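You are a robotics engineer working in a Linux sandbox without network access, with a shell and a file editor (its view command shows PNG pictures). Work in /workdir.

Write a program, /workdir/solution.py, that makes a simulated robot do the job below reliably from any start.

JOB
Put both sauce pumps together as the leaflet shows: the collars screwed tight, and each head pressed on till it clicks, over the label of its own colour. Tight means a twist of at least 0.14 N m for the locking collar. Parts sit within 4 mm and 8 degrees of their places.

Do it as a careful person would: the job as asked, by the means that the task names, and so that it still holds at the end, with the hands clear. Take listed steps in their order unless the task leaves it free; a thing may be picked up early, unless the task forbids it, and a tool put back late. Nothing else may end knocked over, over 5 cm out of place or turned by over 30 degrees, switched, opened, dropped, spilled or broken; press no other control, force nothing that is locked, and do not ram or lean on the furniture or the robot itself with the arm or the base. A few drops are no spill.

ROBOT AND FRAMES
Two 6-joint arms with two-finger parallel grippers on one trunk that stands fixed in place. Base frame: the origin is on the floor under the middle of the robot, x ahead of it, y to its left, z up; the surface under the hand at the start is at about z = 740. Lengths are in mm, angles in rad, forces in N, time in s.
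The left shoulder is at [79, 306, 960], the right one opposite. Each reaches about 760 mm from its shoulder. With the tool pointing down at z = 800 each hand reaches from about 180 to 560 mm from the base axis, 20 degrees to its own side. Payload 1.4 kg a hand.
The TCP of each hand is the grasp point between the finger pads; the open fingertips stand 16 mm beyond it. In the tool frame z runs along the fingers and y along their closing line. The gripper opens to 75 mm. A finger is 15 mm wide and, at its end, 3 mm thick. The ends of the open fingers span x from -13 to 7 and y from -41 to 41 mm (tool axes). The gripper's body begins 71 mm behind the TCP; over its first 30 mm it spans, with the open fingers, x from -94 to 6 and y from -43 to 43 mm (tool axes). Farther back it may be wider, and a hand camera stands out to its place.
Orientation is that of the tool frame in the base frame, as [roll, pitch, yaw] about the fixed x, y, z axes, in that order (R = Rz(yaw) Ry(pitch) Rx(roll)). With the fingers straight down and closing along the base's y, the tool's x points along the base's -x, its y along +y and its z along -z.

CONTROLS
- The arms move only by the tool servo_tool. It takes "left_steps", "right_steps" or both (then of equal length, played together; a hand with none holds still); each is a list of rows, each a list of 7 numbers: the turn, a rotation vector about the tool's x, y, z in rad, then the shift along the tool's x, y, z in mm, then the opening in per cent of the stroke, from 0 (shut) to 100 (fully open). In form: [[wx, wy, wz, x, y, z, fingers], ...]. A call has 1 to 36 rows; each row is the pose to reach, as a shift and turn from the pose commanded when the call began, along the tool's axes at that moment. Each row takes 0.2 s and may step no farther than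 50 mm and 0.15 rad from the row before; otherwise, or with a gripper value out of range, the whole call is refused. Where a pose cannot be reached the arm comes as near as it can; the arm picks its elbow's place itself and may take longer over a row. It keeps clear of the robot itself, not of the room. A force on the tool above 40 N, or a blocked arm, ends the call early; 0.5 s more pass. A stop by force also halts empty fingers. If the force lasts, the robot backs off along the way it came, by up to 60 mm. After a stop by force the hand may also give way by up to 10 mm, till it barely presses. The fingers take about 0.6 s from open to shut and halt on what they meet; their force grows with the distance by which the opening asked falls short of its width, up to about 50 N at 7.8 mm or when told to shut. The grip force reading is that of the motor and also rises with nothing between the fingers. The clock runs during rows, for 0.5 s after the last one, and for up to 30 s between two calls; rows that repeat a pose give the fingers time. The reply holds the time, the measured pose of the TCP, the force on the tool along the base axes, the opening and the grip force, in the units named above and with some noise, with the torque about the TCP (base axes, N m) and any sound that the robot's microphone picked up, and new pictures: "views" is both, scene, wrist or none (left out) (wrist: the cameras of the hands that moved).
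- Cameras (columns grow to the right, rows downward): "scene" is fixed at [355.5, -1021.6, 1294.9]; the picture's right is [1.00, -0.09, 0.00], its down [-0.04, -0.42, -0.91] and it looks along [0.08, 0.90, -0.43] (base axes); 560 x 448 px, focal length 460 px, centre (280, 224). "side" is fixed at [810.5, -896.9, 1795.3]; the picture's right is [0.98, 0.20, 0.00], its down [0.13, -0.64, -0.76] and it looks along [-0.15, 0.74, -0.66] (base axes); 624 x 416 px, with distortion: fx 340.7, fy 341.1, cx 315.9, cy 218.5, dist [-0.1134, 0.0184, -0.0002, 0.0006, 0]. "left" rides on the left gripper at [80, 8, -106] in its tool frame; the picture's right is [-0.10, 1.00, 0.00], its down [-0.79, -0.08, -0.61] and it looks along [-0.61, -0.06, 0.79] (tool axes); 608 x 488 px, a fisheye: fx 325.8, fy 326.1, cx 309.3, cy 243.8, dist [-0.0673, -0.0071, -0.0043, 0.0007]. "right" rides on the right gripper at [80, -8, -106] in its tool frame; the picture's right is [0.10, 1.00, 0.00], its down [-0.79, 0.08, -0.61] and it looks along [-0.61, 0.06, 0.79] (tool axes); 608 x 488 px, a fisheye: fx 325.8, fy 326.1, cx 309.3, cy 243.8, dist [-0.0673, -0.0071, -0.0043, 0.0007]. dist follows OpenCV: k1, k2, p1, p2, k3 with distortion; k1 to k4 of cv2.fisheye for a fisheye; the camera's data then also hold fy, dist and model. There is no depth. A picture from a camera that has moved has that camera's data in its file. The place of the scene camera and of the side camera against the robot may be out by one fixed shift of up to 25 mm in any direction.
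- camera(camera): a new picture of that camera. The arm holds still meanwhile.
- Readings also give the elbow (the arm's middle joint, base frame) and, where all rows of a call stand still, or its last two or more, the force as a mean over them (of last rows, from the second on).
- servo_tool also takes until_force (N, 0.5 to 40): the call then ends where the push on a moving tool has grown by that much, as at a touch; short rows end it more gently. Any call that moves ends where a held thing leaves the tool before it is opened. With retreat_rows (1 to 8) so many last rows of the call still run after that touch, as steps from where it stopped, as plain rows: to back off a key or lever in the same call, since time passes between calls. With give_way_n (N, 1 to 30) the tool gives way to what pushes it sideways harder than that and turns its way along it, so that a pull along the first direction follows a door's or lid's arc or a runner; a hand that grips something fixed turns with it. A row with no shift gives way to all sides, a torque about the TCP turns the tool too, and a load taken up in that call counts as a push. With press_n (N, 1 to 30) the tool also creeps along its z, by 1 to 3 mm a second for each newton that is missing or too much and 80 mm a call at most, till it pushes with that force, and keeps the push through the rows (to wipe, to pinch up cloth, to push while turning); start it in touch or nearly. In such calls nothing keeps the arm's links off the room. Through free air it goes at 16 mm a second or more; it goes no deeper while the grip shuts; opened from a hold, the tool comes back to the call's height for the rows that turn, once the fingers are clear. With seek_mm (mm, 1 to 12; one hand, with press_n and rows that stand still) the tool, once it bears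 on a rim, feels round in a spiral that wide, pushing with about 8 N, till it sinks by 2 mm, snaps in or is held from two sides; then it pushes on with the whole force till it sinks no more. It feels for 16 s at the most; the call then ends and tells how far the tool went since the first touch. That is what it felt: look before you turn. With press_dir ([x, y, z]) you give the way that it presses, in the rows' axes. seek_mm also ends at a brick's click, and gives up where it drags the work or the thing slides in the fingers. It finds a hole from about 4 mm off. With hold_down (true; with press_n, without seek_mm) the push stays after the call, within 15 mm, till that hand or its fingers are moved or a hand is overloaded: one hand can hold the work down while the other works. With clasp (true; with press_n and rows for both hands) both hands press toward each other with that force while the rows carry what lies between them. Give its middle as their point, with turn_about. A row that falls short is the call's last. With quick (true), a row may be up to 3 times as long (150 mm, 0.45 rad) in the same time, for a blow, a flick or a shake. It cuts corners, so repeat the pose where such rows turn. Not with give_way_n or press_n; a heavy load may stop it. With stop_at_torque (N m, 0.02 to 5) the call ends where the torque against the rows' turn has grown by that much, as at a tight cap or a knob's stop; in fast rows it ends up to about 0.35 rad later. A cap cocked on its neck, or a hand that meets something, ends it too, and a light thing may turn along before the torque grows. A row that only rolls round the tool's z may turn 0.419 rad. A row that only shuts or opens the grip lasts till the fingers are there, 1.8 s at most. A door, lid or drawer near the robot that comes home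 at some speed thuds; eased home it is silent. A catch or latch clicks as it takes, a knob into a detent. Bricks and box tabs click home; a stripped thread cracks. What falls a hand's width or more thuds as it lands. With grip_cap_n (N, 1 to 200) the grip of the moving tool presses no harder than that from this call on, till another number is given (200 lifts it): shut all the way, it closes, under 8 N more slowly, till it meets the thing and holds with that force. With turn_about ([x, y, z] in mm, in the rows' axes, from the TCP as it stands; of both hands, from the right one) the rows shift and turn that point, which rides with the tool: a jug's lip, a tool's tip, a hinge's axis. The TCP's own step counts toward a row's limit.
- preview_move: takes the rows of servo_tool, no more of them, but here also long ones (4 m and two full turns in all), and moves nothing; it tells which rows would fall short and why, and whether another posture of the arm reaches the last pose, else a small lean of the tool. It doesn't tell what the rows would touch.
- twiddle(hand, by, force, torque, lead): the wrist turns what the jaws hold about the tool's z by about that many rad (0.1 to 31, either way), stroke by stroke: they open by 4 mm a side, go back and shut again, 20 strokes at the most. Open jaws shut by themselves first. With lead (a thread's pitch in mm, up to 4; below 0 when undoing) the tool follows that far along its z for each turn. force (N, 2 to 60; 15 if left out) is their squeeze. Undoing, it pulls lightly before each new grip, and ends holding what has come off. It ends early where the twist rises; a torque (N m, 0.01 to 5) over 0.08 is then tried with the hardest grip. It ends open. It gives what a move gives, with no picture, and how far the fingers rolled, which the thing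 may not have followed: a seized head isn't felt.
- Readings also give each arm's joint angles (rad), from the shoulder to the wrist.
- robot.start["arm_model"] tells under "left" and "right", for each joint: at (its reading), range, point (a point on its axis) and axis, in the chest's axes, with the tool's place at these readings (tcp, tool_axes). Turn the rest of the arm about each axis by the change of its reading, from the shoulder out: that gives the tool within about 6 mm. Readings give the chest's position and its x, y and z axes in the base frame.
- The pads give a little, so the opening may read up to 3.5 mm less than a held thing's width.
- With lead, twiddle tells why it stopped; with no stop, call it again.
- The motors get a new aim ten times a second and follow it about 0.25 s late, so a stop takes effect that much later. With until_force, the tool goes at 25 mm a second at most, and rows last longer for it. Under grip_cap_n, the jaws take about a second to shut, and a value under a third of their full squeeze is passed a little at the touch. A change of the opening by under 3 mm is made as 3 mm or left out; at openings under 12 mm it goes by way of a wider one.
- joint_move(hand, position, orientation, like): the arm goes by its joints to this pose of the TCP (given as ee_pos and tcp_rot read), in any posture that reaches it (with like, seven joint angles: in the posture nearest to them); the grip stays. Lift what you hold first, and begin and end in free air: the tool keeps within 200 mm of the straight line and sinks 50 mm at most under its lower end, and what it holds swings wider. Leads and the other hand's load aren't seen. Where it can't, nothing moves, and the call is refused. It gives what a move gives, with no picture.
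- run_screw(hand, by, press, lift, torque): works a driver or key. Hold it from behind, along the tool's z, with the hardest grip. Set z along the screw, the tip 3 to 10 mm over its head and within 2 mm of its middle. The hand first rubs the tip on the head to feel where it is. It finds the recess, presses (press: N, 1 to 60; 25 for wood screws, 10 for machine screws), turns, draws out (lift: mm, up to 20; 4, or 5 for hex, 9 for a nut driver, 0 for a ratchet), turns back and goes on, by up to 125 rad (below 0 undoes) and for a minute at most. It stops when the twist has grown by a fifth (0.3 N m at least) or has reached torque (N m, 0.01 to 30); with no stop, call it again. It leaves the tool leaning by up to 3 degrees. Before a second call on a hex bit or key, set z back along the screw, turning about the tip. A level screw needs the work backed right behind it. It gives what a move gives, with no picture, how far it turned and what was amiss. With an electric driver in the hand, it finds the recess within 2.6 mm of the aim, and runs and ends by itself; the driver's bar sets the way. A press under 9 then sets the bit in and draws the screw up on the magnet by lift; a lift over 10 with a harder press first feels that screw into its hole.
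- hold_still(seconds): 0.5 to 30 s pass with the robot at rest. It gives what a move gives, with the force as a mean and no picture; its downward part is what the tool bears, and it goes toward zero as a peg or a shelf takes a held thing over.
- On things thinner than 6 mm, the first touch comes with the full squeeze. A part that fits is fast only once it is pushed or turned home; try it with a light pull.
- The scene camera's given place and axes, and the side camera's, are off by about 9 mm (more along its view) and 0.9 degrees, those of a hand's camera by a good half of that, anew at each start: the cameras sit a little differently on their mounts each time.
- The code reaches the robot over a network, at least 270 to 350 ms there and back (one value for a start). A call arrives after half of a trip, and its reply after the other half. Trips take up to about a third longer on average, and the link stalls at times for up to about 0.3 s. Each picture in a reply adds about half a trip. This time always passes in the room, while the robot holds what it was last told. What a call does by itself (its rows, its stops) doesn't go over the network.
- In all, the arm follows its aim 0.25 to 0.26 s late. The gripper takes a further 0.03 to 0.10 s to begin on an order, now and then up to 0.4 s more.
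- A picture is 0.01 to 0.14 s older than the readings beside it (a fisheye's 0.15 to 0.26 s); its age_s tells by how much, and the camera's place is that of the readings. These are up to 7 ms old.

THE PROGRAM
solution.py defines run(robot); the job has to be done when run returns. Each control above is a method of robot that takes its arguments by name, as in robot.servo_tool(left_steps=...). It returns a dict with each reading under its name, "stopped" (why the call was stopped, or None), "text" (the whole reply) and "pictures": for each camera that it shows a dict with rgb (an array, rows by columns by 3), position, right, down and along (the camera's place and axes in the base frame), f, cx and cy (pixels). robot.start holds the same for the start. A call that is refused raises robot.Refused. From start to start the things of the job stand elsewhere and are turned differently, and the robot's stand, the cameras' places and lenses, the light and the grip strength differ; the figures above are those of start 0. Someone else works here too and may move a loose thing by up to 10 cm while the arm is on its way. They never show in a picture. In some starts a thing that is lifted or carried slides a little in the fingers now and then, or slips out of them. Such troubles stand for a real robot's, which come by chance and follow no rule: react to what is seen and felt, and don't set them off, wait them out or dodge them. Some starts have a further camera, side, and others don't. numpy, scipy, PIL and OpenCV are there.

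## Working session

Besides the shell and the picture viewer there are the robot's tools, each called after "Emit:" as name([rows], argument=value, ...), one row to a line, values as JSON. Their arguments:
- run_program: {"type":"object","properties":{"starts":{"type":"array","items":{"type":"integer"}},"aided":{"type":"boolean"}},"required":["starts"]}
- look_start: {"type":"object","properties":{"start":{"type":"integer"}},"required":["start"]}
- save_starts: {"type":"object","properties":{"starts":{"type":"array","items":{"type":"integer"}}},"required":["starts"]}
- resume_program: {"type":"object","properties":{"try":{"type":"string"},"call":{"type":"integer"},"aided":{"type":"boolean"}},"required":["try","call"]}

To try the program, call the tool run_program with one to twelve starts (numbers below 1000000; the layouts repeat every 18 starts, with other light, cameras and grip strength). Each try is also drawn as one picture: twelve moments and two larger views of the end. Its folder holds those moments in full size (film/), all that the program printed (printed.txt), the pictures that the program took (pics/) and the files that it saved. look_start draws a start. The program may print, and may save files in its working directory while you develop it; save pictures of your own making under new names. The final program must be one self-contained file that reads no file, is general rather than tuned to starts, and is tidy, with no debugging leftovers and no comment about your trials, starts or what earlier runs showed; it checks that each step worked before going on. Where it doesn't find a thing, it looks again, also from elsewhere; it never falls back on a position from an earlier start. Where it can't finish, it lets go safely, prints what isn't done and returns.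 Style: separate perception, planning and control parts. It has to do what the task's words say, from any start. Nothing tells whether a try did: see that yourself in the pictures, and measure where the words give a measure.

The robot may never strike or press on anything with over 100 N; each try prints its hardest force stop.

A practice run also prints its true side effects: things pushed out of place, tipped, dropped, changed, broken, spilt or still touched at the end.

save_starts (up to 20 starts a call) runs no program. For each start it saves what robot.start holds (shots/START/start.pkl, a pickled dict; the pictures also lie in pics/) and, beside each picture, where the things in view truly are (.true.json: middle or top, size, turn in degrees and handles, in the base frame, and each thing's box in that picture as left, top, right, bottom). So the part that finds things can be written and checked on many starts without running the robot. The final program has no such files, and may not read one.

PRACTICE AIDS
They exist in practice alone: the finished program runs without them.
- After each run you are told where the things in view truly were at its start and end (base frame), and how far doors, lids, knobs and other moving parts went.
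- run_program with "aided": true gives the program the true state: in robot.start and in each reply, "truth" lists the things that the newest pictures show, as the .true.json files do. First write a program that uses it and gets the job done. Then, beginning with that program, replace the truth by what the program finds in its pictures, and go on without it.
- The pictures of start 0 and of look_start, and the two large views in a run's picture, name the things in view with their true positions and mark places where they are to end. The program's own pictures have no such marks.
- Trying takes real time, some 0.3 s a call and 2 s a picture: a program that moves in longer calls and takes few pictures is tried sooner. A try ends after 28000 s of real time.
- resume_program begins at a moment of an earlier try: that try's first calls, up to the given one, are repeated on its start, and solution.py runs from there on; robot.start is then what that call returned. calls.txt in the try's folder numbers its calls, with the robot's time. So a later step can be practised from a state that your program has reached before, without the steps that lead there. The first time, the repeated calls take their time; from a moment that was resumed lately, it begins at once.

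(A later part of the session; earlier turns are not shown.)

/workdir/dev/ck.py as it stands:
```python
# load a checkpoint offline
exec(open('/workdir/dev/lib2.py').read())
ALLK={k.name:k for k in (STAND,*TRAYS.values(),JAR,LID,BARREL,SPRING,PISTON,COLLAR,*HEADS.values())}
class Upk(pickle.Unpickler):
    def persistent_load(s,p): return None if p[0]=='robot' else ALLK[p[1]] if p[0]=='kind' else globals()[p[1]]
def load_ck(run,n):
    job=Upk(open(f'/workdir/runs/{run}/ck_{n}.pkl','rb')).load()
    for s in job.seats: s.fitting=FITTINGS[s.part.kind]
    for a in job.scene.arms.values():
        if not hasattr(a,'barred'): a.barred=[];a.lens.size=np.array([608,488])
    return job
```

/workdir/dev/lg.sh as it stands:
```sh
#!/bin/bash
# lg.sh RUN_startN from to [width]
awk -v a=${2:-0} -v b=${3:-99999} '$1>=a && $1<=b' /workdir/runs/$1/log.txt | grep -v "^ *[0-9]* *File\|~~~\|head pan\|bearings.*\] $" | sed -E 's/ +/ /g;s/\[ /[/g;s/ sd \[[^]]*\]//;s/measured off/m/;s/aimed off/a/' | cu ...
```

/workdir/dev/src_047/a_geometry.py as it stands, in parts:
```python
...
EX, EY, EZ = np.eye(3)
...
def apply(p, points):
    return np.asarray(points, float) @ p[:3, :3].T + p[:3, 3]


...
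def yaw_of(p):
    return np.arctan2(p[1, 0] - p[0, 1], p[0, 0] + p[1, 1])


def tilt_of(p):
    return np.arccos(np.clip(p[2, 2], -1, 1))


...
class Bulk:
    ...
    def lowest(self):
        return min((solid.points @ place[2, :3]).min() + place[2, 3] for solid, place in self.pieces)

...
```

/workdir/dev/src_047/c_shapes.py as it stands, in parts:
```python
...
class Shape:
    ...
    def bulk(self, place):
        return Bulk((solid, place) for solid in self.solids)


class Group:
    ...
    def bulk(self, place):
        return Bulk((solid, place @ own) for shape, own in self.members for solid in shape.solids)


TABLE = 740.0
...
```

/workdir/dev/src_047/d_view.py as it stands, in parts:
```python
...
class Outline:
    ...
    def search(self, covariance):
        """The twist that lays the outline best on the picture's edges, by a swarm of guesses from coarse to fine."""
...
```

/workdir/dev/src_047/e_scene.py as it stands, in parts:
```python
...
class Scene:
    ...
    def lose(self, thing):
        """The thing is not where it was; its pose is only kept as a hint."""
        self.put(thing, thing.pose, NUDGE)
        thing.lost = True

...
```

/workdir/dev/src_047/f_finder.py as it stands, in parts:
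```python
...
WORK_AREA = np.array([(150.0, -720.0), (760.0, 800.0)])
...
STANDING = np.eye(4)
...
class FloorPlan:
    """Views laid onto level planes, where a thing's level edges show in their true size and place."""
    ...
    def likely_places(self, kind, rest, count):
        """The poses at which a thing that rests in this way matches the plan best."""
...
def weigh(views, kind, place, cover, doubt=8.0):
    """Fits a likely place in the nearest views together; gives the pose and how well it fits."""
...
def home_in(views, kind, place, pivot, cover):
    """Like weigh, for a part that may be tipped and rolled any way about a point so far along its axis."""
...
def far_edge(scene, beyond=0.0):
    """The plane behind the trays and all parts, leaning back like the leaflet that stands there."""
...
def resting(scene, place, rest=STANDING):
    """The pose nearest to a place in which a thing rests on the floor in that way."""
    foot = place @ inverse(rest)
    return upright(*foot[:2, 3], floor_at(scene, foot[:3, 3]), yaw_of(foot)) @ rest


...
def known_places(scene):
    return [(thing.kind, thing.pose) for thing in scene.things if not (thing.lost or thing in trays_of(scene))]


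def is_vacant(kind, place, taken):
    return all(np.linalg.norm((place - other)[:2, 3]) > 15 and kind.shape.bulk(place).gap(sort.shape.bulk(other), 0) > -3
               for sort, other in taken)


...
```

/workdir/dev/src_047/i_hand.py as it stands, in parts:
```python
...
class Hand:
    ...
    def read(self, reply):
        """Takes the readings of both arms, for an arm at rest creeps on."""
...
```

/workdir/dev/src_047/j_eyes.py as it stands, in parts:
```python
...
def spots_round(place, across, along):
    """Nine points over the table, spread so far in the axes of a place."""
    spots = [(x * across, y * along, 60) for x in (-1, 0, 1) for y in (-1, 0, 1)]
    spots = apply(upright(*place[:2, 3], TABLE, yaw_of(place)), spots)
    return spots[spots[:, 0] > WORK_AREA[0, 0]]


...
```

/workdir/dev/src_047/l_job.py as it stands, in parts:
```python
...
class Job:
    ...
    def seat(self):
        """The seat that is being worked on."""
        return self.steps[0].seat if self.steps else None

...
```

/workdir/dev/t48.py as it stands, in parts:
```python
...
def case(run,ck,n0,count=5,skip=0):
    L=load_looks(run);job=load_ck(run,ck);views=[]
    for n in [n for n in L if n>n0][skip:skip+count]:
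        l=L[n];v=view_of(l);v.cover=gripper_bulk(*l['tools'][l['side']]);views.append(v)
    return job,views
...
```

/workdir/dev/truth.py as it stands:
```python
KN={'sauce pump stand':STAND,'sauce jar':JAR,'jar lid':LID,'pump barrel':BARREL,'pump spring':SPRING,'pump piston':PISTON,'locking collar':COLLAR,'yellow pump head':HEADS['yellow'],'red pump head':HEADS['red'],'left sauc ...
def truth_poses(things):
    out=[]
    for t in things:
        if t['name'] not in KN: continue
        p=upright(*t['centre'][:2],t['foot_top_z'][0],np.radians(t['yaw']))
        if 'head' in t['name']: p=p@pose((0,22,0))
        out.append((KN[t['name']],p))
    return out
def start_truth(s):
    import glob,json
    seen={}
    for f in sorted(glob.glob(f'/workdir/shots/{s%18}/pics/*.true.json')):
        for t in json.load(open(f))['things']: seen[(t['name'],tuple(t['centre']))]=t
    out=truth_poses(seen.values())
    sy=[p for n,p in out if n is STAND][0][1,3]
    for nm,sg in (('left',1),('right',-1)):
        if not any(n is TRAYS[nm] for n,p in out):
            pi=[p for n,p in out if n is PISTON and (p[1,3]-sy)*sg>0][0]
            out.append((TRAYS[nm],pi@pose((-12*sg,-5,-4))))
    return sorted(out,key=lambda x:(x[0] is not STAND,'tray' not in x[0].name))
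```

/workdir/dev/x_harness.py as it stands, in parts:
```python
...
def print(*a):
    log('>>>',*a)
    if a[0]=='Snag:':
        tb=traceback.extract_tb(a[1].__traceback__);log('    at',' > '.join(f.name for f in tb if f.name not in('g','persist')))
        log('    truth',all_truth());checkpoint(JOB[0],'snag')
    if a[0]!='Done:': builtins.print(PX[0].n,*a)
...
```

```bash
cd /workdir && export OMP_NUM_THREADS=1 OPENBLAS_NUM_THREADS=1; cat dev/lib2.py | head -30; python dev/vw.py 048_start48 64,66,67,91 0 1.2 1 2; ls runs/048_start48/
```

```text
import sys,pickle,json,glob,time,os
sys.path.insert(0,'/workdir/dev')
exec(compile(''.join(open(f).read() for f in sorted(glob.glob('/workdir/src/*.py'))),'SRC','exec'))
from plot import plot,grid
np.set_printoptions(precision=2,suppress=True,linewidth=170)
exec(open('/workdir/dev/truth.py').read())
def draw(v,items,sc=1.5,box=None,gamma=0.7,text=''):
    im=(255*(np.clip(np.exp(v.channels[:,:,2::-1]*GRAIN)-25,0,255)/255.)**gamma).astype(np.uint8)
    box=box or (0,0,608,488)
    im=cv2.resize(im[box[1]:box[3],box[0]:box[2]],None,fx=sc,fy=sc,interpolation=cv2.INTER_CUBIC)
    for uv in items:
      for u in uv:
        cv2.circle(im,tuple((((u-box[:2]+.5)*sc-.5)*8).astype(int)),7 if sc>2 else 4,(0,255,0),-1,cv2.LINE_AA,3)
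    cv2.putText(im,text,(3,14),0,.5,(0,255,255))
    return im
def outlines(sc,v,things=None):
    return [Outline(v,t.kind.shape,t.pose,sc.cover(v.side,t)).pixels for t in things or sc.things]
calls.txt
ck_0.pkl
ck_1022.pkl
ck_159.pkl
ck_216.pkl
ck_255.pkl
ck_304.pkl
ck_339.pkl
ck_387.pkl
ck_430.pkl
ck_476.pkl
ck_511.pkl
ck_53.pkl
ck_552.pkl
ck_594.pkl
ck_630.pkl
ck_750.pkl
ck_783.pkl
ck_902.pkl
ck_983.pkl
film
film.png
log.txt
looks.pkl
pics
printed.txt
solution.py
```

View /workdir/v/a.jpg

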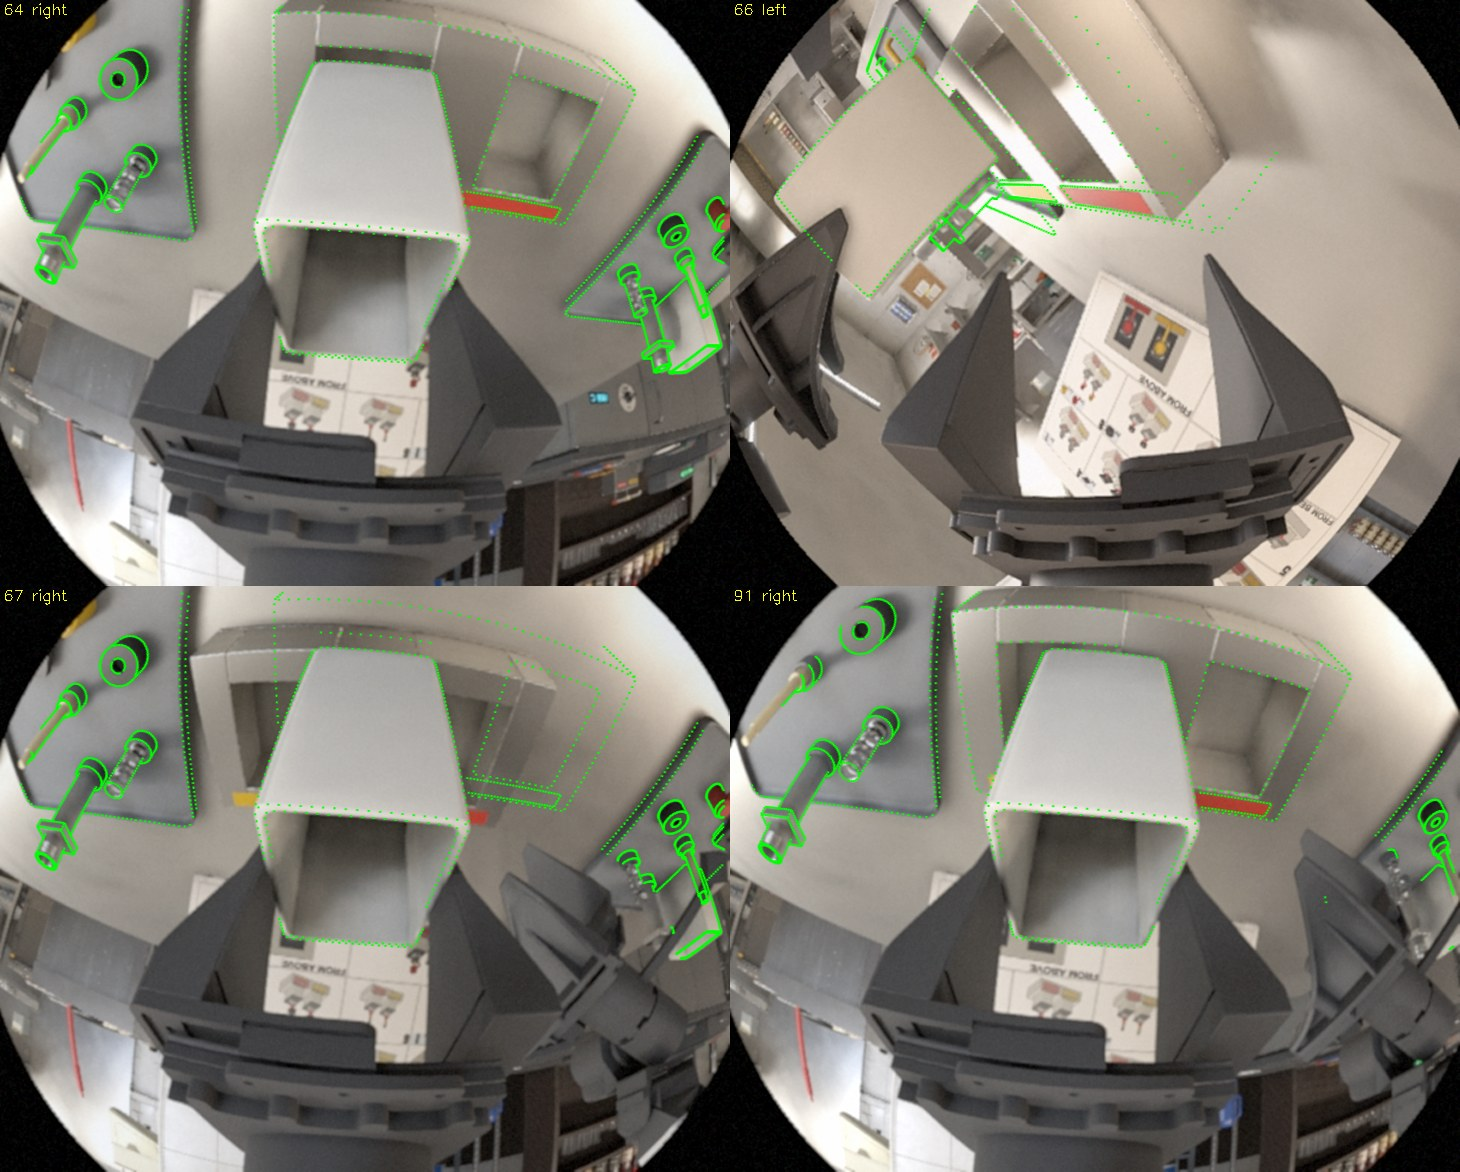

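```bash
cd /workdir && export OMP_NUM_THREADS=1 OPENBLAS_NUM_THREADS=1; dev/lg.sh 048_start53 90 215 200 | cut -c1-260 | head -70; cat dev/t48.py; ls runs/048_start53
```

```text
 92 look l *jar:0.82/148
 94 look l *jar:0.71/168
 97 look l *jar:0.62/193
 101 gripped 57.5 17.0 place [12.7 0. 96.2] F [1.4 0.4 -0.3] M [-0.02 -0.02 0. ]
 103 look l *jar:0.62/168
 104 ! servo_tool stopped in row 13 (left hand): the held thing left the tool; the commanded pose is now the measured one ['heard: thud', 'stopped in row 13 (left hand): the held thing left the tool; 
 104 >>> Snag: a part slipped out of the left hand
 104 at do > bring > travel > follow > play > notice_drops
 104 truth sta [359 62 765] y54 t0 jar [515 472 819] y-94 t0 lid [367 482 754] y-94 t0 bar [526 390 799] y-94 t0 spr [481 319 774] y-94 t0 pis [431 396 788] y-94 t0 jar [328 19 798] y-126 t0 lid [358 
 104 CHECKPOINT snag rss 258 t 379.8 wall 786 cpu 114
 110 look l barrel:0.21/45
 112 look l barrel:0.25/55
 115 look l barrel:0.23/72 piston:0.08/39
 117 look l 
 119 look l barrel:0.30/52
 119 finds find_ jar 5 views [451 438 796]/t0:0.70
 120 TAKE jar left at [451. 438. 744.] tilt 0 pitch 10 cost 3.8 h 80
 122 look l barrel:0.26/72 *jar:0.35/143
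 122 >>> Snag: the jar is not where it was
 122 at do > fetch > pick_up > take > reach_for > inspect
 122 truth sta [359 62 765] y54 t0 jar [451 440 803] y-112 t10 lid [367 481 754] y-94 t0 bar [536 387 800] y-96 t13 spr [481 319 774] y-94 t0 pis [431 396 788] y-94 t0 jar [328 19 798] y-126 t0 lid [3
 122 CHECKPOINT snag rss 258 t 438.3 wall 858 cpu 120
 126 look l barrel:0.23/73
 129 look l barrel:0.21/79 piston:0.02/41 spring:0.19/20
 131 look l 
 134 look l 
 136 look l 
 136 finds toppl jar 5 views [324 319 784]/t95:0.27
 136 finds find_ jar 5 views [324 319 784]/t95:0.22 [296 450 796]/t0:0.21
 138 look l barrel:0.29/40
 140 look l lid:0.31/110 barrel:0.22/75
 142 look l barrel:0.12/40 piston:0.41/35
 144 look l barrel:0.25/64
 144 finds toppl jar 9 views [323 317 772]/t90:0.21
 144 finds find_ jar 9 views [457 437 796]/t0:0.42 [294 323 796]/t0:0.27 [301 476 796]/t0:0.21
 146 look l barrel:0.17/59
 146 confirm jar [457. 437. 796.] 0.42 False
 149 look r 
 151 look r 
 154 look r 
 157 look r 
 159 look r 
 162 look r 
 165 look r 
 168 look r 
 171 look l 
 174 look l 
 174 finds toppl jar 20 views [452 438 803]/t122:0.29 [297 495 800]/t94:0.24 [222 -281 786]/t91:0.22
 174 finds find_ jar 20 views [454 436 796]/t0:0.44 [486 -426 792]/t0:0.19 [297 495 800]/t94:0.19
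 177 look l barrel:0.18/100
 177 confirm jar [454. 436. 796.] 0.44 False
 180 look l 
 182 look l 
 184 look l barrel:0.28/36
 187 look r 
 190 look l 
 193 look l 
 196 look r 
 199 look l 
 202 look r 
 204 look r 
 204 finds toppl jar 31 views [286 703 784]/t90:0.30 [451 439 805]/t122:0.22
 204 finds find_ jar 31 views [452 436 796]/t0:0.51 [285 692 792]/t0:0.34 [491 -380 796]/t0:0.23
 207 look l barrel:0.22/71 piston:0.19/35
 207 confirm jar [452. 436. 796.] 0.51 False
 209 look l 
 209 confirm jar [285. 692. 792.] 0.34 False
 209 >>> Snag: the jar was not found
 209 at recover > find_again > search
 209 truth sta [359 62 765] y54 t0 jar [451 440 803] y-112 t10 lid [367 481 754] y-94 t0 bar [536 387 800] y-96 t13 spr [481 319 774] y-94 t0 pis [431 396 788] y-94 t0 jar [328 19 798] y-126 t0 lid [3
exec(open('/workdir/dev/vw.py').read().split("if __name__")[0])
exec(open('/workdir/dev/ck.py').read().split('\n',2)[2])
def case(run,ck,n0,count=5,skip=0):
    L=load_looks(run);job=load_ck(run,ck);views=[]
    for n in [n for n in L if n>n0][skip:skip+count]:
        l=L[n];v=view_of(l);v.cover=gripper_bulk(*l['tools'][l['side']]);views.append(v)
    return job,views
for run,ck,n0,cnt in (('044_start206',76,0,4),('044_start206',76,0,14),('044_start207',413,413,5),('038_start100',406,406,5),('038_start101',264,264,5),('038_start103',245,245,5),('038_start104',333,333,5),('044_start205',264,264,4),('044_start205',295,295,4),('044_start205',365,365,4),('044_start205',498,498,5)):
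    job,views=case(run,ck,n0,cnt);sc=job.scene
    part=next(t for t in sc.things if t.lost) if any(t.lost for t in sc.things) else job.seat.part
    kind=part.kind;t0=time.time()
    pts=spots_round(part.pose,90,90) if n0 else np.array([(300,-500,0),(500,500,0)])
    area=np.clip([pts[:, :2].min(0) - 200, pts[:, :2].max(0) + 200], *WORK_AREA)
    r=find_places(sc,FloorPlan(views,area,limit=far_edge(sc,25)),kind,1,job.seat.halts() if n0 else ())
    print('==',run,ck,kind.name,' | '.join('%s t%.0f %.2f'%(apply(p,EZ*kind.height/2).round(),np.degrees(tilt_of(p)),q) for p,q in r[:4]),'%.0f s'%(time.time()-t0),flush=True)
calls.txt
ck_0.pkl
ck_104.pkl
ck_122.pkl
ck_209.pkl
ck_277.pkl
ck_343.pkl
ck_411.pkl
ck_472.pkl
ck_49.pkl
ck_536.pkl
ck_603.pkl
ck_676.pkl
ck_678.pkl
ck_89.pkl
film
film.png
log.txt
looks.pkl
pics
printed.txt
solution.py
```

```bash
cd /workdir && export OMP_NUM_THREADS=1 OPENBLAS_NUM_THREADS=1; python dev/vw.py 048_start53 110,115,122,146 0 1.2 1 2
```

```text
(no output)
```

View /workdir/v/a.jpg

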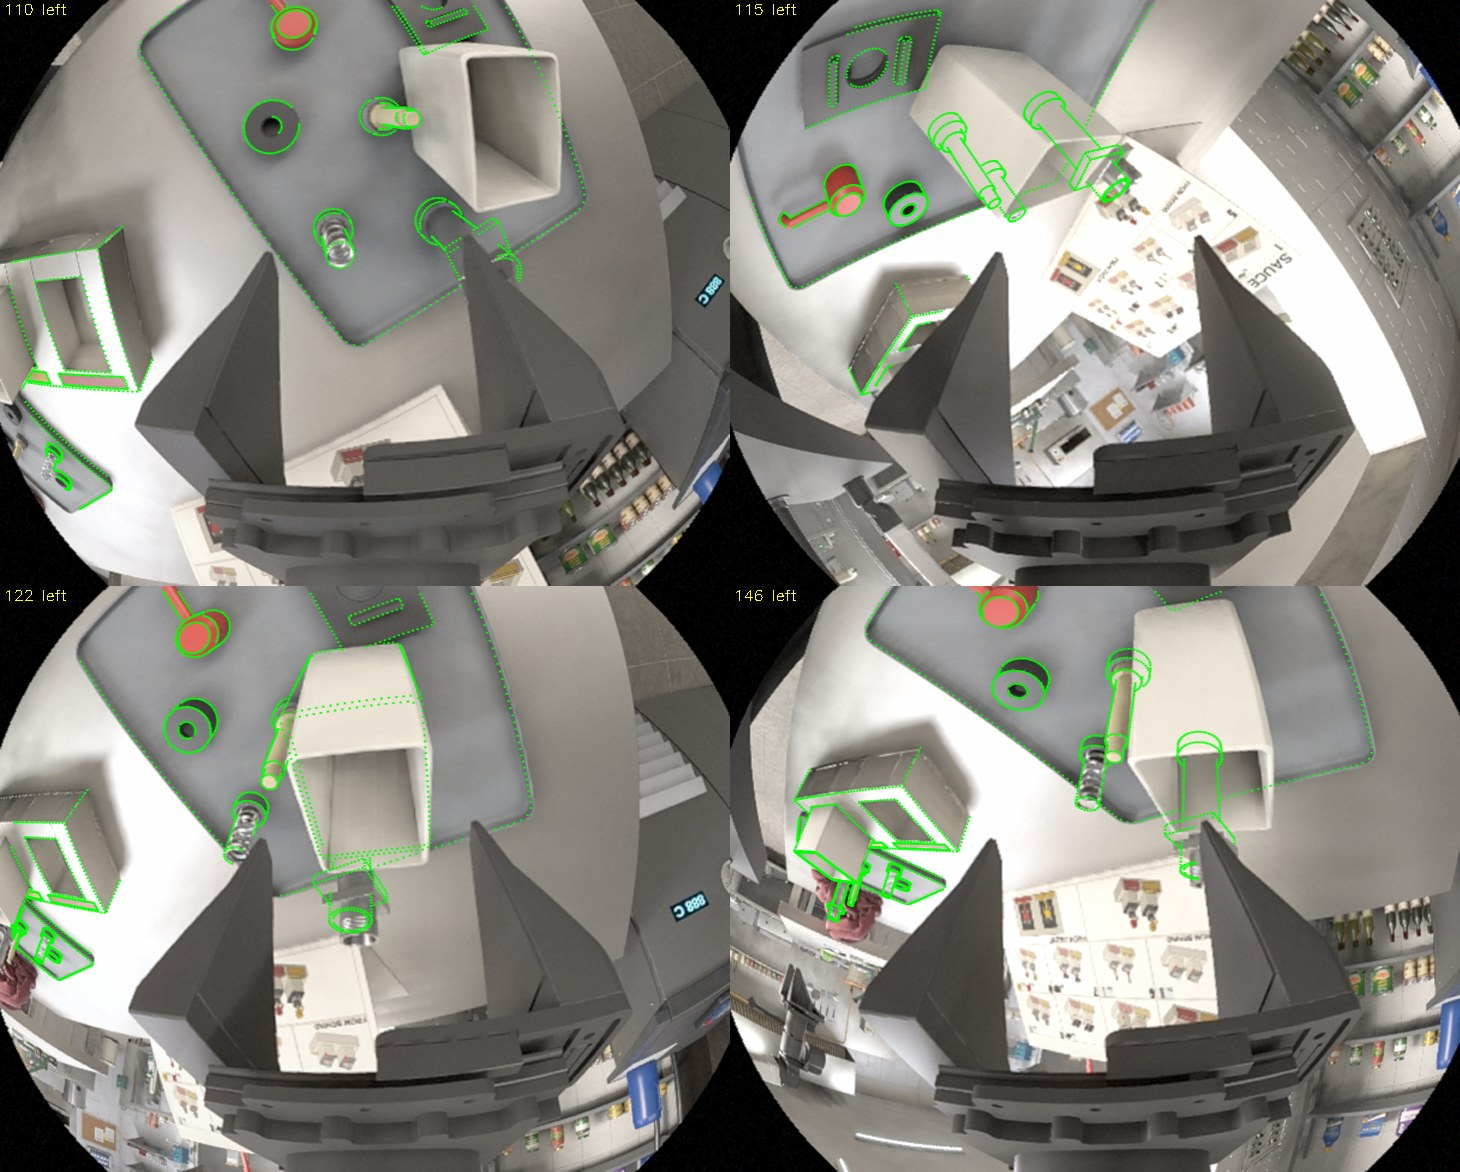

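```bash
cd /workdir && export OMP_NUM_THREADS=1 OPENBLAS_NUM_THREADS=1; cat > dev/t53.py <<'E'
exec(open('/workdir/dev/t48.py').read().split("for run,ck,n0")[0])
for run,ck,n0,cnt in (('048_start53',104,104,5),('048_start53',122,122,5),('048_start53',122,122,9)):
    job,views=case(run,ck,n0,cnt);sc=job.scene
    part=job.seat.part;kind=part.kind;sc.lose(part)
    pts=spots_round(part.pose,90,90)
    area=np.clip([pts[:, :2].min(0) - 200, pts[:, :2].max(0) + 200], *WORK_AREA)
    plan=FloorPlan(views,area,limit=far_edge(sc,25))
    cover,known=sc.bulk(),known_places(sc)
    def d(p,q): return '%s t%.0f y%.0f low %.0f q%.2f vac %s'%(apply(p,EZ*kind.height/2).round(),np.degrees(tilt_of(p)),np.degrees(yaw_of(p)),kind.shape.bulk(p).lowest()-TABLE,q,is_vacant(kind,p,known))
    print('==',run,ck,cnt)
    for p in plan.likely_places(kind,STANDING,6):
        p=resting(sc,p)
        print(d(p,0),'|',d(*weigh(views,kind,p,cover)),'|',d(*home_in(views,kind,p,kind.height,cover)))
E
python dev/t53.py; cat src/c_shapes.py | sed -n 150,257p
```

```text
== 048_start53 104 5
[465. 437. 796.] t0 y60 low 4 q0.00 vac True | [458. 436. 803.] t9 y67 low 4 q0.70 vac True | [457. 436. 804.] t10 y68 low 4 q0.80 vac True
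[308. 466. 796.] t0 y0 low 4 q0.00 vac False | [310. 469. 793.] t2 y-5 low -2 q0.18 vac False | [325. 481. 785.] t20 y-7 low -21 q0.15 vac False
[308. 464. 796.] t0 y0 low 4 q0.00 vac False | [310. 468. 795.] t2 y-5 low 0 q0.18 vac False | [314. 457. 785.] t0 y-2 low -8 q0.16 vac False
[324. 481. 796.] t0 y86 low 4 q0.00 vac False | [328. 487. 793.] t3 y85 low -2 q0.14 vac False | [308. 496. 775.] t18 y90 low -31 q0.22 vac False
[399. 149. 792.] t0 y60 low 0 q0.00 vac False | [398. 142. 789.] t4 y63 low -7 q0.17 vac False | [407. 148. 785.] t9 y58 low -13 q0.30 vac False
[357. 469. 796.] t0 y172 low 4 q0.00 vac False | [355. 467. 796.] t1 y172 low 2 q0.13 vac False | [354. 464. 796.] t7 y176 low -2 q0.15 vac False
== 048_start53 122 5
[516. 353. 796.] t0 y168 low 4 q0.00 vac False | [516. 350. 795.] t0 y168 low 2 q0.17 vac False | [516. 350. 795.] t0 y168 low 2 q0.16 vac False
[294. 449. 796.] t0 y0 low 4 q0.00 vac True | [296. 449. 793.] t1 y-3 low -0 q0.22 vac True | [296. 449. 793.] t1 y-3 low -0 q0.21 vac True
[296. 436. 796.] t0 y0 low 4 q0.00 vac True | [296. 433. 792.] t0 y-1 low -1 q0.18 vac True | [296. 433. 792.] t0 y-1 low -1 q0.17 vac True
[362. 472. 796.] t0 y86 low 4 q0.00 vac False | [358. 462. 799.] t3 y84 low 4 q0.15 vac False | [373. 467. 803.] t7 y91 low 4 q0.18 vac False
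[364. 461. 796.] t0 y99 low 4 q0.00 vac False | [366. 461. 799.] t6 y92 low 1 q0.22 vac False | [370. 458. 797.] t6 y89 low -0 q0.20 vac False
[294. 478. 796.] t0 y176 low 4 q0.00 vac True | [295. 478. 797.] t0 y178 low 4 q0.15 vac True | [295. 478. 797.] t0 y178 low 4 q0.15 vac True
== 048_start53 122 9
[465. 433. 796.] t0 y64 low 4 q0.00 vac True | [461. 435. 802.] t5 y67 low 6 q0.42 vac True | [457. 436. 803.] t11 y68 low 4 q0.84 vac True
[297. 445. 796.] t0 y9 low 4 q0.00 vac True | [301. 440. 795.] t1 y8 low 2 q0.13 vac True | [301. 440. 795.] t1 y8 low 2 q0.13 vac True
[322. 379. 796.] t0 y82 low 4 q0.00 vac False | [325. 376. 798.] t2 y85 low 4 q0.16 vac False | [325. 376. 798.] t2 y85 low 4 q0.15 vac False
[297. 322. 796.] t0 y0 low 4 q0.00 vac True | [296. 321. 795.] t2 y-3 low 1 q0.27 vac True | [308. 319. 795.] t7 y-7 low -2 q0.24 vac True
[483. 443. 796.] t0 y159 low 4 q0.00 vac True | [482. 442. 796.] t2 y157 low 2 q0.20 vac True | [472. 442. 797.] t12 y158 low -3 q0.22 vac True
[297. 479. 796.] t0 y172 low 4 q0.00 vac True | [298. 478. 799.] t4 y175 low 4 q0.21 vac True | [286. 480. 797.] t12 y176 low -1 q0.17 vac True
    return shape


def tray_shape(sign):
    """The left tray (sign 1) or its mirror image."""
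    shape = Shape(6)
    outline = rounded_rectangle(*TRAY_HALF, 15.4)
    shape.rim(outline, 12.15, DARK)
    shape.rim(outline, 1, DARK, -EZ)
    for axis, end in itertools.product((0, 1), (1, -1)):
        low, high = np.r_[-TRAY_HALF, 0], np.r_[TRAY_HALF, 12]
        low[axis], high[axis] = sorted(end * (TRAY_HALF[axis] - np.array([0, 8])))
        shape.solids.append(block(low, high, 8.0))
    shape.spacing = 2.5
    for x, y, radius in CUPS.values():
        shape.turned(radius, TRAY_FLOOR, 15.7, ANY, frame=pose((sign * x, y, 0)))
    return shape


def jar_shape():
    shape = Shape(3)
    outline = rounded_rectangle(29, 43, 2.7)
    shape.rim(outline, 0, ANY, -EZ)
    shape.rim(outline, 105, RIM)
    shape.rim(rounded_rectangle(26.4, 40.4, 1.5), 105, LIP, hole=True)
    shape.rounded_corners(29, 43, 2.7, 0, 105, ANY)
    shape.solids.append(Solid([(*corner, z) for corner in outline for z in (0, 105)]))
    return shape


def lid_shape():
    shape = Shape(3)
    shape.prism(rounded_rectangle(24.6, 38.7), 0, 6, DARK, top_outline=rounded_rectangle(25.8, 39.8))
    shape.prism(rounded_rectangle(29, 43), 6, 14, DARK, top_cue=ANY)
    shape.ring(13.4, 14, ANY, (0, 1), (-1, 0))
    for sign in (1, -1):
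        shape.prism(rounded_rectangle(16, 3, 0, (0, sign * 22)), 14, 21, ANY,
                    top_outline=rounded_rectangle(16, 2, 0, (0, sign * 23)))
    return shape


def barrel_shape():
    shape = Shape(2.5)
    shape.turned(13, 0, 80, ANY, ends=(True, False))
    shape.prism(rounded_rectangle(18, 18), 80, 87.7, ANY)
    shape.turned(13.1, 87.7, 110, ANY, ends=(False, True))
    shape.ring(10.9, 110, ANY, (0, 1), (-1, 0))
    return shape


def spring_shape():
    shape = Shape(3)
    shape.turned(8.8, 0, 60, WIRE)
    return shape


def piston_shape():
    shape = Shape(2)
    shape.turned(9.8, 0, 20, CREAM)
    shape.turned(6.05, 20, 76.7, CREAM, ends=(False, True))
    shape.turned(4.6, 76.7, 87.8, CREAM, ends=(False, True))
    return shape


def collar_shape():
    shape = Shape(2)
    shape.turned(18.9, 0, 16, DARK, ends=(True, False))
    shape.ring(18.9, 16, ANY)
    shape.ring(7, 16, ANY, (0, 1), (-1, 0))
    return shape


def head_shape(cue):
    """Its spout points along -y."""
    shape = Shape(2)
    shape.turned(14.8, 0, 23.6, cue, ends=(True, False))
    shape.ring(14.8, 23.6, cue, unit([1, 1]), (1, 0))
    shape.turned(14.8, 23.6, 28, cue, 10.9, ends=(False, True))
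    root, bend, tip = np.array([(0, 0, 19.3), (0, -49.7, 19.3), (0, -55.5, 9.75)])
    shape.turned(3.85, 15, 49.7, cue, frame=pointing(root, bend - root), ends=(False, False))
    shape.turned(3.85, 2, np.linalg.norm(tip - bend), cue, frame=pointing(bend, tip - bend), ends=(False, True))
    return shape


def fingers_shape(opening):
    """The fingers' outline as their own camera sees it, in tool axes."""
    lines = [(EY, [(7, 2.7, 14.5), (7, 7.2, -9), (7, 13, -25), (7, 21.6, -45)]), (EZ, [(5.2, 0.3, 16.1), (5.2, 2, 16.1)])]
    if opening > 20:
        lines.append((-EY, [(-7.6, 0, 14), (-23.5, 0.4, -3.8), (-45.3, 2, -28)]))
    shape = Shape(1.5)
    for (out, corners), mirror in itertools.product(lines, ((1, 1, 1), (1, -1, 1))):
        corners = (np.array(corners) + EY * opening / 2) * mirror
        for start, end in zip(corners, corners[1:]):
            shape.edge(start, end, EX, 0 * EX, ANY, out * mirror)
    return shape


# folds: how many turns about its axis leave it the same (0: it is round).
Kind = namedtuple("Kind", "name shape height folds")
STAND = Kind("stand", stand_shape(), 50, 1)
TRAYS = {"left": Kind("left tray", tray_shape(1), 12, 1), "right": Kind("right tray", tray_shape(-1), 12, 1)}
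JAR = Kind("jar", jar_shape(), 105, 2)
LID = Kind("lid", lid_shape(), 21, 2)
BARREL = Kind("barrel", barrel_shape(), 110, 4)
SPRING = Kind("spring", spring_shape(), 60, 0)
PISTON = Kind("piston", piston_shape(), 88, 0)
COLLAR = Kind("collar", collar_shape(), 16, 0)
HEADS = {"red": Kind("red head", head_shape(RED), 28, 1), "yellow": Kind("yellow head", head_shape(YELLOW), 28, 1)}
```

```bash
cd /workdir && for d in runs/0{3,4}*_start*; do if [ -f $d/printed.txt ]; then s=$(grep -n -i "slipped out" $d/printed.txt | head -3 | wc -l); if [ $s -gt 0 ]; then 
if [ -f $d/log.txt ]; then echo "$d: $(grep -E 'TAKE|slipped out' $d/log.txt | grep -B1 'slipped out' | grep TAKE | awk '{printf "%s@%s ", $3 ($4=="head"?"head":""), $1}') => $(tail -1 $d/printed.txt | cut -c1-60)"; else echo "$d: $(grep -B1 -A2 'slipped out' $d/printed.txt | tr '\n' '|' | cut -c1-300)"; fi; fi; fi; done
```

```text
runs/037_start10: jar@168 barrel@335 barrel@432  => 1516 Both pumps are together.
runs/038_start12: barrel@271  => 913 Both pumps are together.
runs/038_start9: lid@142  => 991 Both pumps are together.
runs/043_start24: Snag: a part slipped out of the left hand|Done: fitting the yellow pump's jar|Done: fitting the red pump's jar|
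runs/043_start27: Done: fitting the yellow pump's lid|Snag: a part slipped out of the left hand|Done: fitting the red pump's lid|Done: fitting the yellow pump's barrel|
runs/044_start203: barrel@361  => 1205 Both pumps are together.
runs/044_start205: barrel@253 barrel@282 barrel@354 barrel@486  => 1208 Both pumps are together.
runs/044_start207: lid@137  => 433 Not done: fitting the yellow pump's spring; fitting the 
runs/044_start25: jar@49 lid@154  => 918 Both pumps are together.
runs/045_start32: lid@125 lid@176 lid@202  => 231 Not done: fitting the yellow pump's lid; fitting the red
runs/047_start43: Snag: a part slipped out of the right hand|Done: fitting the yellow pump's jar|Done: fitting the red pump's jar|Snag: a part slipped out of the right hand|Snag: the left arm has no clear route|Done: fitting the yellow pump's lid|
runs/047_start47: Done: screwing the yellow pump's collar tight|Snag: a part slipped out of the right hand|Done: fitting the red pump's collar|Done: screwing the red pump's collar tight|
runs/048_start53: jar@89  => 678 Not done: fitting the red pump's jar; fitting the yellow
```

```bash
cd /workdir && cat src/i_hand.py; cat dev/x_fault.py
```

```text
# ======================================================================
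# Control: moving soft arms whose joints stick
# ======================================================================

# A moving joint trails its command by its friction, which grows with its load, and by what its weight pulls.
LAG = np.array([7.2, 7.8, 18.3, 19.5, 17.0, 14.3]) / 1000
LAG_BY_LOAD = np.array([0, 1.94, 0, 0, 8.0, 0]) / 1000
DROOP = np.array([0.3, -1.9, -23.6, 1.2, 0, 0.3]) / 1000
DROOP_BY_LOAD = np.array([0, -0.1, 4.0, -5.0, -3.0, 0]) / 1000
STIFFNESS = np.array([80.0, 80.0, 80.0, 12.0, 10.0, 10.0])
SHOULDER = 1
EVEN_WEIGHTS = np.diag([1, 1, 1, 35, 35, 35])
RUN_UPS = np.array(list(itertools.product((-1.5, -1, 1, 1.5), repeat=6))) * (0.02, 0.03, 0.03, 0.036, 0.036, 0.032)


def learn_lag(learnt, ways, shortfall, gain):
    """Adds to what is learnt of the lag of each joint, backward and forward."""
    learnt += gain * np.clip(shortfall, -0.015, 0.015) * np.array([ways < 0, ways > 0])
    np.clip(learnt, -0.025, 0.025, out=learnt)


class Hand:
    """Drives one arm and its gripper. Rows count from the last command, so that is kept track of."""

    def __init__(self, robot, scene, side):
        self.robot, self.scene, self.side = robot, scene, side
        self.arm = scene.arms[side]
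        self.kinematics = self.arm.kinematics
        self.command = self.kinematics.first_joints.copy()
        self.command_known = True
        self.opening = FULL_OPENING
        self.travel_lag, self.landing_lag = np.zeros((2, 2, 6))
        self.wrench, self.push = np.zeros(6), 0.0
        self.partner = self.hold = None
        self.clicks = 0

    @property
    def joints(self):
        return self.arm.stance.joints

    @property
    def load(self):
        return next((thing for thing in self.scene.things if thing.holder is self.arm), None)

    def lag(self, joints, ways, learnt=None):
        """How far the command must be ahead of joints that turn these ways (-1, 0 or 1)."""
        load = self.kinematics.gravity(joints)
        back, forth = self.travel_lag if learnt is None else learnt
        return (DROOP + DROOP_BY_LOAD * load + ways * (LAG + LAG_BY_LOAD * np.abs(load))
                + (back * (1 - ways) + forth * (1 + ways)) / 2)

    def read(self, reply):
        """Takes the readings of both arms, for an arm at rest creeps on."""
        for hand in (self, self.partner):
            joints = hand.kinematics.solve(read_tool(reply, hand.side))
            if not np.isnan(joints).any():
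                drive = np.clip((hand.command - joints) / 0.01, -1, 1)
                self.scene.take_stances({hand.side: Stance(joints, drive, reply[hand.side + "_grip_width"])})
            hand.wrench = np.r_[reply[hand.side + "_ft_force"], reply[hand.side + "_moment"]]
            hand.clicks += any(sound in reply["text"] for sound in ("snap", "click"))

    def notice_drops(self):
        for hand in (self, self.partner):
            if hand.load and hand.arm.stance.opening < hand.hold.width - 7:
                self.scene.lose(hand.load)
                raise Snag(f"a part slipped out of the {hand.side} hand")

    def call(self, control, **arguments):
        try:
            return getattr(self.robot, control)(**arguments)
        except self.robot.Refused as refusal:
            raise Snag(f"the {self.side} arm refused a move: {refusal}") from refusal

    def play(self, commands, rest=1, **options):
        """Sends commanded postures as rows, and holds the last one for some more."""
        rows = [self.command]
        for command in commands:
            move = difference(self.kinematics.tool(command), self.kinematics.tool(rows[-1]))
            parts = int(np.ceil(max(np.linalg.norm(move[:3]) / 45, np.linalg.norm(move[3:]) / 0.135, 0.01)))
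            rows.extend(np.linspace(rows[-1], command, parts + 1)[1:])
        rows = np.clip(rows[1:] + rows[-1:] * rest, *(self.kinematics.range + (0.005, -0.005)).T)
        for first in range(0, len(rows), 36):
            back = inverse(self.kinematics.tool(self.command))
            moves = [back @ self.kinematics.tool(row) for row in rows[first:first + 36]]
            steps = [[*rotation_vector(move[:3, :3]), *move[:3, 3], self.opening / FULL_OPENING * 100] for move in moves]
            reply = self.call("servo_tool", **{self.side + "_steps": np.array(steps).tolist()}, **options)
            self.command = rows[first:first + 36][-1]
            self.read(reply)
            short = "out of reach" in reply["text"]
            for hand in (self, self.partner) if reply["stopped"] else [self] * short:
                hand.command, hand.command_known = hand.joints + hand.lag(hand.joints, np.zeros(6)), False
            self.notice_drops()
            if reply["stopped"]:
                raise Snag(f"the {self.side} arm stopped: {reply['stopped']}")
            if short:
                raise OutOfReach(f"the {self.side} arm fell short")
        return reply

    def effort(self, joints, force, point):
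        """How much farther to command the joints for a point of the tool (in its frame) to bear down with a force."""
        place = apply(self.kinematics.tool(joints), point)
        return -force / 1000 * self.kinematics.jacobian(joints, place)[2] / STIFFNESS

    def note_push(self, force):
        """A change of its push bends the arm in ways that its readings do not show."""
        self.scene.unsettle(self.arm, (force - self.push) / 10)
        self.push = force

    def follow(self, path, pace=1.0, force=None, point=PAD, **options):
        """Moves through a dense path of postures; at pace 1 the tool goes some 170 mm a second.

        With a force, or two for its beginning and end, the move is in touch and bears down so hard at a point.
        """
        path = np.array(path)
        tools = [self.kinematics.tool(joints) for joints in path]
        moves = np.array([difference(b, a) for a, b in zip(tools, tools[1:])])
        rows = np.maximum(np.linalg.norm(moves[:, :3], axis=1) / 34, np.abs(np.diff(path, axis=0)).max(1) / 0.1) / pace
        rows = np.r_[0, np.cumsum(rows + 1e-6)]
        times = np.linspace(0, 1, 3 + int(1.25 * rows[-1]))
        times = rows[-1] * (times - 0.1 * np.sin(2 * np.pi * times))
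        path = np.array([np.interp(times, rows, angles) for angles in path.T]).T
        ways, turned, commands = np.zeros(6), path[0], []
        for joints in path[1:]:
            moving = np.abs(joints - turned) > 0.002
            ways, turned = np.where(moving, np.sign(joints - turned), ways), np.where(moving, joints, turned)
            commands.append(joints + self.lag(joints, ways))
        first, last = np.broadcast_to(force or 0, 2)
        self.note_push(last)
        if force is None:
            reply = self.play(commands, rest=2, **options)
            learn_lag(self.travel_lag, ways, path[-1] - self.joints, 0.35)
            return reply
        commands = [command + self.effort(joints, first, point) for command, joints in zip(commands, path[1:])]
        rise = np.linspace(0, last - first, 1 + int(np.ceil(abs(last - first) / 2.5)))[1:]
        return self.play(commands + [commands[-1] + self.effort(path[-1], more, point) for more in rise], rest=2, **options)

    def regain_command(self):
        """After a stop neither arm's command is known; a move by the joints, in free air, sets it anew."""
        if not self.command_known:
            tool = self.kinematics.tool(self.joints)
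            roll, pitch = np.arctan2(tool[2, 1], tool[2, 2]), -np.arcsin(tool[2, 0])
            reply = self.call("joint_move", hand=self.side, position=tool[:3, 3].tolist(),
                              orientation=[roll, pitch, np.arctan2(tool[1, 0], tool[0, 0])])
            self.command, self.command_known = self.joints.copy(), True
            self.read(reply)

    def travel(self, goal):
        """Goes to a posture by a clear route; where the robot will not go on, it turns back and shuns that posture."""
        if np.abs(goal - self.joints).max() > 0.02:
            path = Space(self.scene, self.arm).route(goal, self.arm.stance.opening if self.load else self.opening)
            try:
                self.follow(path)
            except OutOfReach:
                self.arm.barred.append(self.joints)
                passed = np.abs(np.array(path) - self.joints).max(1).argmin()
                self.follow([self.joints, *path[passed::-1]])
                raise
        self.regain_command()

    def withdraw(self):
        if np.abs(parked(self.arm) - self.joints).max() > 0.08 or not self.command_known:
            self.travel(parked(self.arm))

    def trace(self, tools, pace, force=None, point=PAD, **options):
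        """Moves the tool through a dense row of true poses, the first of which is its own."""
        path = self.arm.joints_for(np.array(tools))
        path = path[:np.r_[self.kinematics.leeway(path[1:]) > -0.12, False].argmin() + 1]
        if len(path) < 2 or np.isnan(path).any():
            raise OutOfReach(f"the {self.side} arm cannot reach there")
        return self.follow(path - path[0] + self.joints, pace, force, point, **options)

    def slide(self, target, pace=0.4, force=None, point=PAD):
        """Moves the tool in a straight line to a true pose."""
        twist = difference(target, self.arm.tool)
        shares = np.linspace(0, 1, 2 + int(max(np.linalg.norm(twist[:3]) / 4, np.linalg.norm(twist[3:]) / 0.03)))
        return self.trace([nudged(self.arm.tool, twist * share) for share in shares], pace, force, point)

    def rise(self, height):
        self.slide(shifted(self.arm.tool, EZ * height))

    def miss(self, target, point):
        """The twist about a point of the tool (in its frame) that would bring the tool to a pose."""
        return about(self.arm.tool[:3, :3] @ point) @ difference(target, self.arm.tool)

    def run_up(self, point):
        """Turns of all joints, none of them small, that together bring a point of the tool nearly straight down."""
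        twists = RUN_UPS @ (about(apply(self.arm.tool, point)) @ self.arm.joint_rates()).T
        costs = (((twists + (0, 0, 13, 0, 0, 0)) * (1, 1, 0.5, 30, 30, 20)) ** 2).sum(1)
        return RUN_UPS[np.where(RUN_UPS[:, SHOULDER] > 0, costs, np.inf).argmin()]

    def land(self, target, run_up):
        """Backs off and comes to a pose again, for only joints that are under way stop where they should."""
        goal = self.joints + self.arm.errors[PLAY] * self.arm.stance.drive
        goal = goal + self.arm.joints_for(target) - self.arm.joints_for(self.arm.tool)
        if not self.kinematics.leeway(goal) > -0.12:
            raise OutOfReach(f"the {self.side} arm cannot reach there")
        ways = np.sign(run_up)
        end = goal + self.lag(goal, ways, self.landing_lag) - self.arm.errors[PLAY] * ways
        back = goal - run_up + self.lag(goal, -ways)
        self.play([*np.linspace(self.command, back, 4)[1:], back, back, *np.linspace(end - run_up, end, 8)[1:], end, end,
                   goal + self.lag(goal, 0 * ways)], rest=0)
        return goal - self.joints

    def settle(self, target, point, within, weights=EVEN_WEIGHTS, tries=8):
        """Lands anew till the weighted miss at a point of the tool (in its frame) is within so many mm."""
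        run_up = self.run_up(point)
        for count in range(tries):
            if np.linalg.norm(weights @ self.miss(target, point)) < within * (1 + 0.08 * count):
                break
            learn_lag(self.landing_lag, np.sign(run_up), self.land(target, run_up), max(0.6 - 0.1 * count, 0.3))

    def arc(self, point):
        """The twist about a point for each mm that the shoulder alone lifts it."""
        twist = about(point) @ self.arm.joint_rates()[:, SHOULDER]
        return twist / twist[2]

    def dip(self, point, depth):
        """Lowers a point by the shoulder alone: the other joints stay stuck, so the way is known exactly."""
        ways = np.eye(6)[SHOULDER] * np.sign(depth)
        turn = ways * abs(depth / (about(point) @ self.arm.joint_rates())[2, SHOULDER])
        start = self.joints + self.lag(self.joints, ways)
        self.play(np.linspace(start, start + turn, 4))

    def relax(self):
        """Takes the push out of the joints without moving them."""
        self.note_push(0)
        self.play([self.joints + self.lag(self.joints, np.zeros(6))], rest=0)

    def set_opening(self, opening, **options):
        self.opening = min(opening, FULL_OPENING)
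        return self.play([self.command], rest=4, **options)

    def picture(self):
        reply = self.play([], views="wrist")
        view = View(reply["pictures"][self.side], self.side, self.scene.stances())
        self.scene.aim(view)
        return view

# dev only: from start number 200 on, snags are brought about on purpose
N=int(re.search(r'start(\d+)',os.getcwd()).group(1)) if 'start' in os.getcwd() else 0
MODE=N%4 if N>=200 else -1
DONE=set();RNG=np.random.default_rng(N)
ORDER=['jar','lid','barrel','spring','piston','collar','head']
def due(seat,tag,both=False):
    name=seat.part.kind.name.split()[-1];key=(name,seat.colour,tag)
    if key in DONE or not (both or (ORDER.index(name)+N//4+(seat.colour=='red'))%2): return False
    DONE.add(key);log('FAULT',tag,name,seat.colour);return True
def f_check(s):
    if MODE==0 and due(s.seat,'lost at home'):
        s.scene.lose(s.part);raise Snag('on purpose: lost at home')
wrapm(Fitter,'check',before=f_check)
def f_release(s):
    if MODE==0 and isinstance(cur(),Screwer) and cur().turned>2 and not cur().tight and due(cur().seat,'lost while screwing'):
        s.scene.lose(cur().collar);raise Snag('on purpose: lost while screwing')
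wrapm(Handler,'release',after=lambda s,r:f_release(s))
def f_slide(s,r,target,pace=.4,force=None,point=None):
    if MODE!=1 or force is None or not JOB[0].steps: return
    c=cur()
    if isinstance(c,Fitter) and c.seat.has_entered() and due(c.seat,'stop in push'): raise Snag('on purpose: stop in push')
    if isinstance(c,Screwer) and c.turned>2 and len(TW)>3 and due(c.seat,'stop in stroke'): TW.clear();raise Snag('on purpose: stop in stroke')
wrapm(Hand,'slide',f_slide)
def f_dip(s,r,*a):
    if MODE==2 and due(cur().seat,'stop in dip'): raise Snag('on purpose: stop in dip')
wrapm(Hand,'dip',f_dip)
def f_take(s,r,part,leg,*a):
    if MODE==3 and not a and part.kind not in (JAR,LID) and due(cur().seat,'slip',part.kind is not BARREL):
        hand=s.worker;hand.rise(RNG.uniform(10,28));log('  slips from',part.pose[:3,3].round())
        hand.opening=min(75,hand.hold.width+6);s.scene.lose(part)
        hand.play([],rest=5,views='wrist');LOOKS.append(dict(n=-PX[0].n,dummy=1))
        raise Snag('on purpose: slipped '+part.kind.name)
wrapm(Handler,'take',f_take)
def run(robot): run_dev(robot)
```

```bash
cd /workdir && python - <<'E'
import glob,re,collections
low=[];n=0
for f in sorted(glob.glob('runs/04[4-8]_start*/log.txt')+glob.glob('runs/03[6-9]_start*/log.txt')):
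    for l in open(f):
        if ' look ' in l:
            n+=1
            m=re.search(r'(\*?)stand:([\d.]+)/(\d+)',l)
            if m and float(m[2])<0.3 and int(m[3])>20: low.append((f.split('/')[1],l.split()[0],l.split()[2],m[1],m[2],m[3]))
print(n,len(low))
by=collections.defaultdict(list)
for r in low: by[r[0]].append('%s%s%s:%s/%s'%r[1:])
for k,v in by.items(): print(k,len(v),' '.join(v[:12]))
E
grep -l "stand is not where" runs/0{3,4}*/printed.txt
```

```text
14564 18
036_start1 1 175l:0.22/59
036_start2 1 905l:0.16/60
048_start48 16 67r*:0.07/170 70r*:0.04/178 79r*:0.05/180 83r*:0.05/177 90l*:0.04/206 99l*:0.06/193 103l*:0.05/194 112l*:0.06/193 116l*:0.10/195 126l*:0.07/193 130l*:0.07/195 139l*:0.06/192
```

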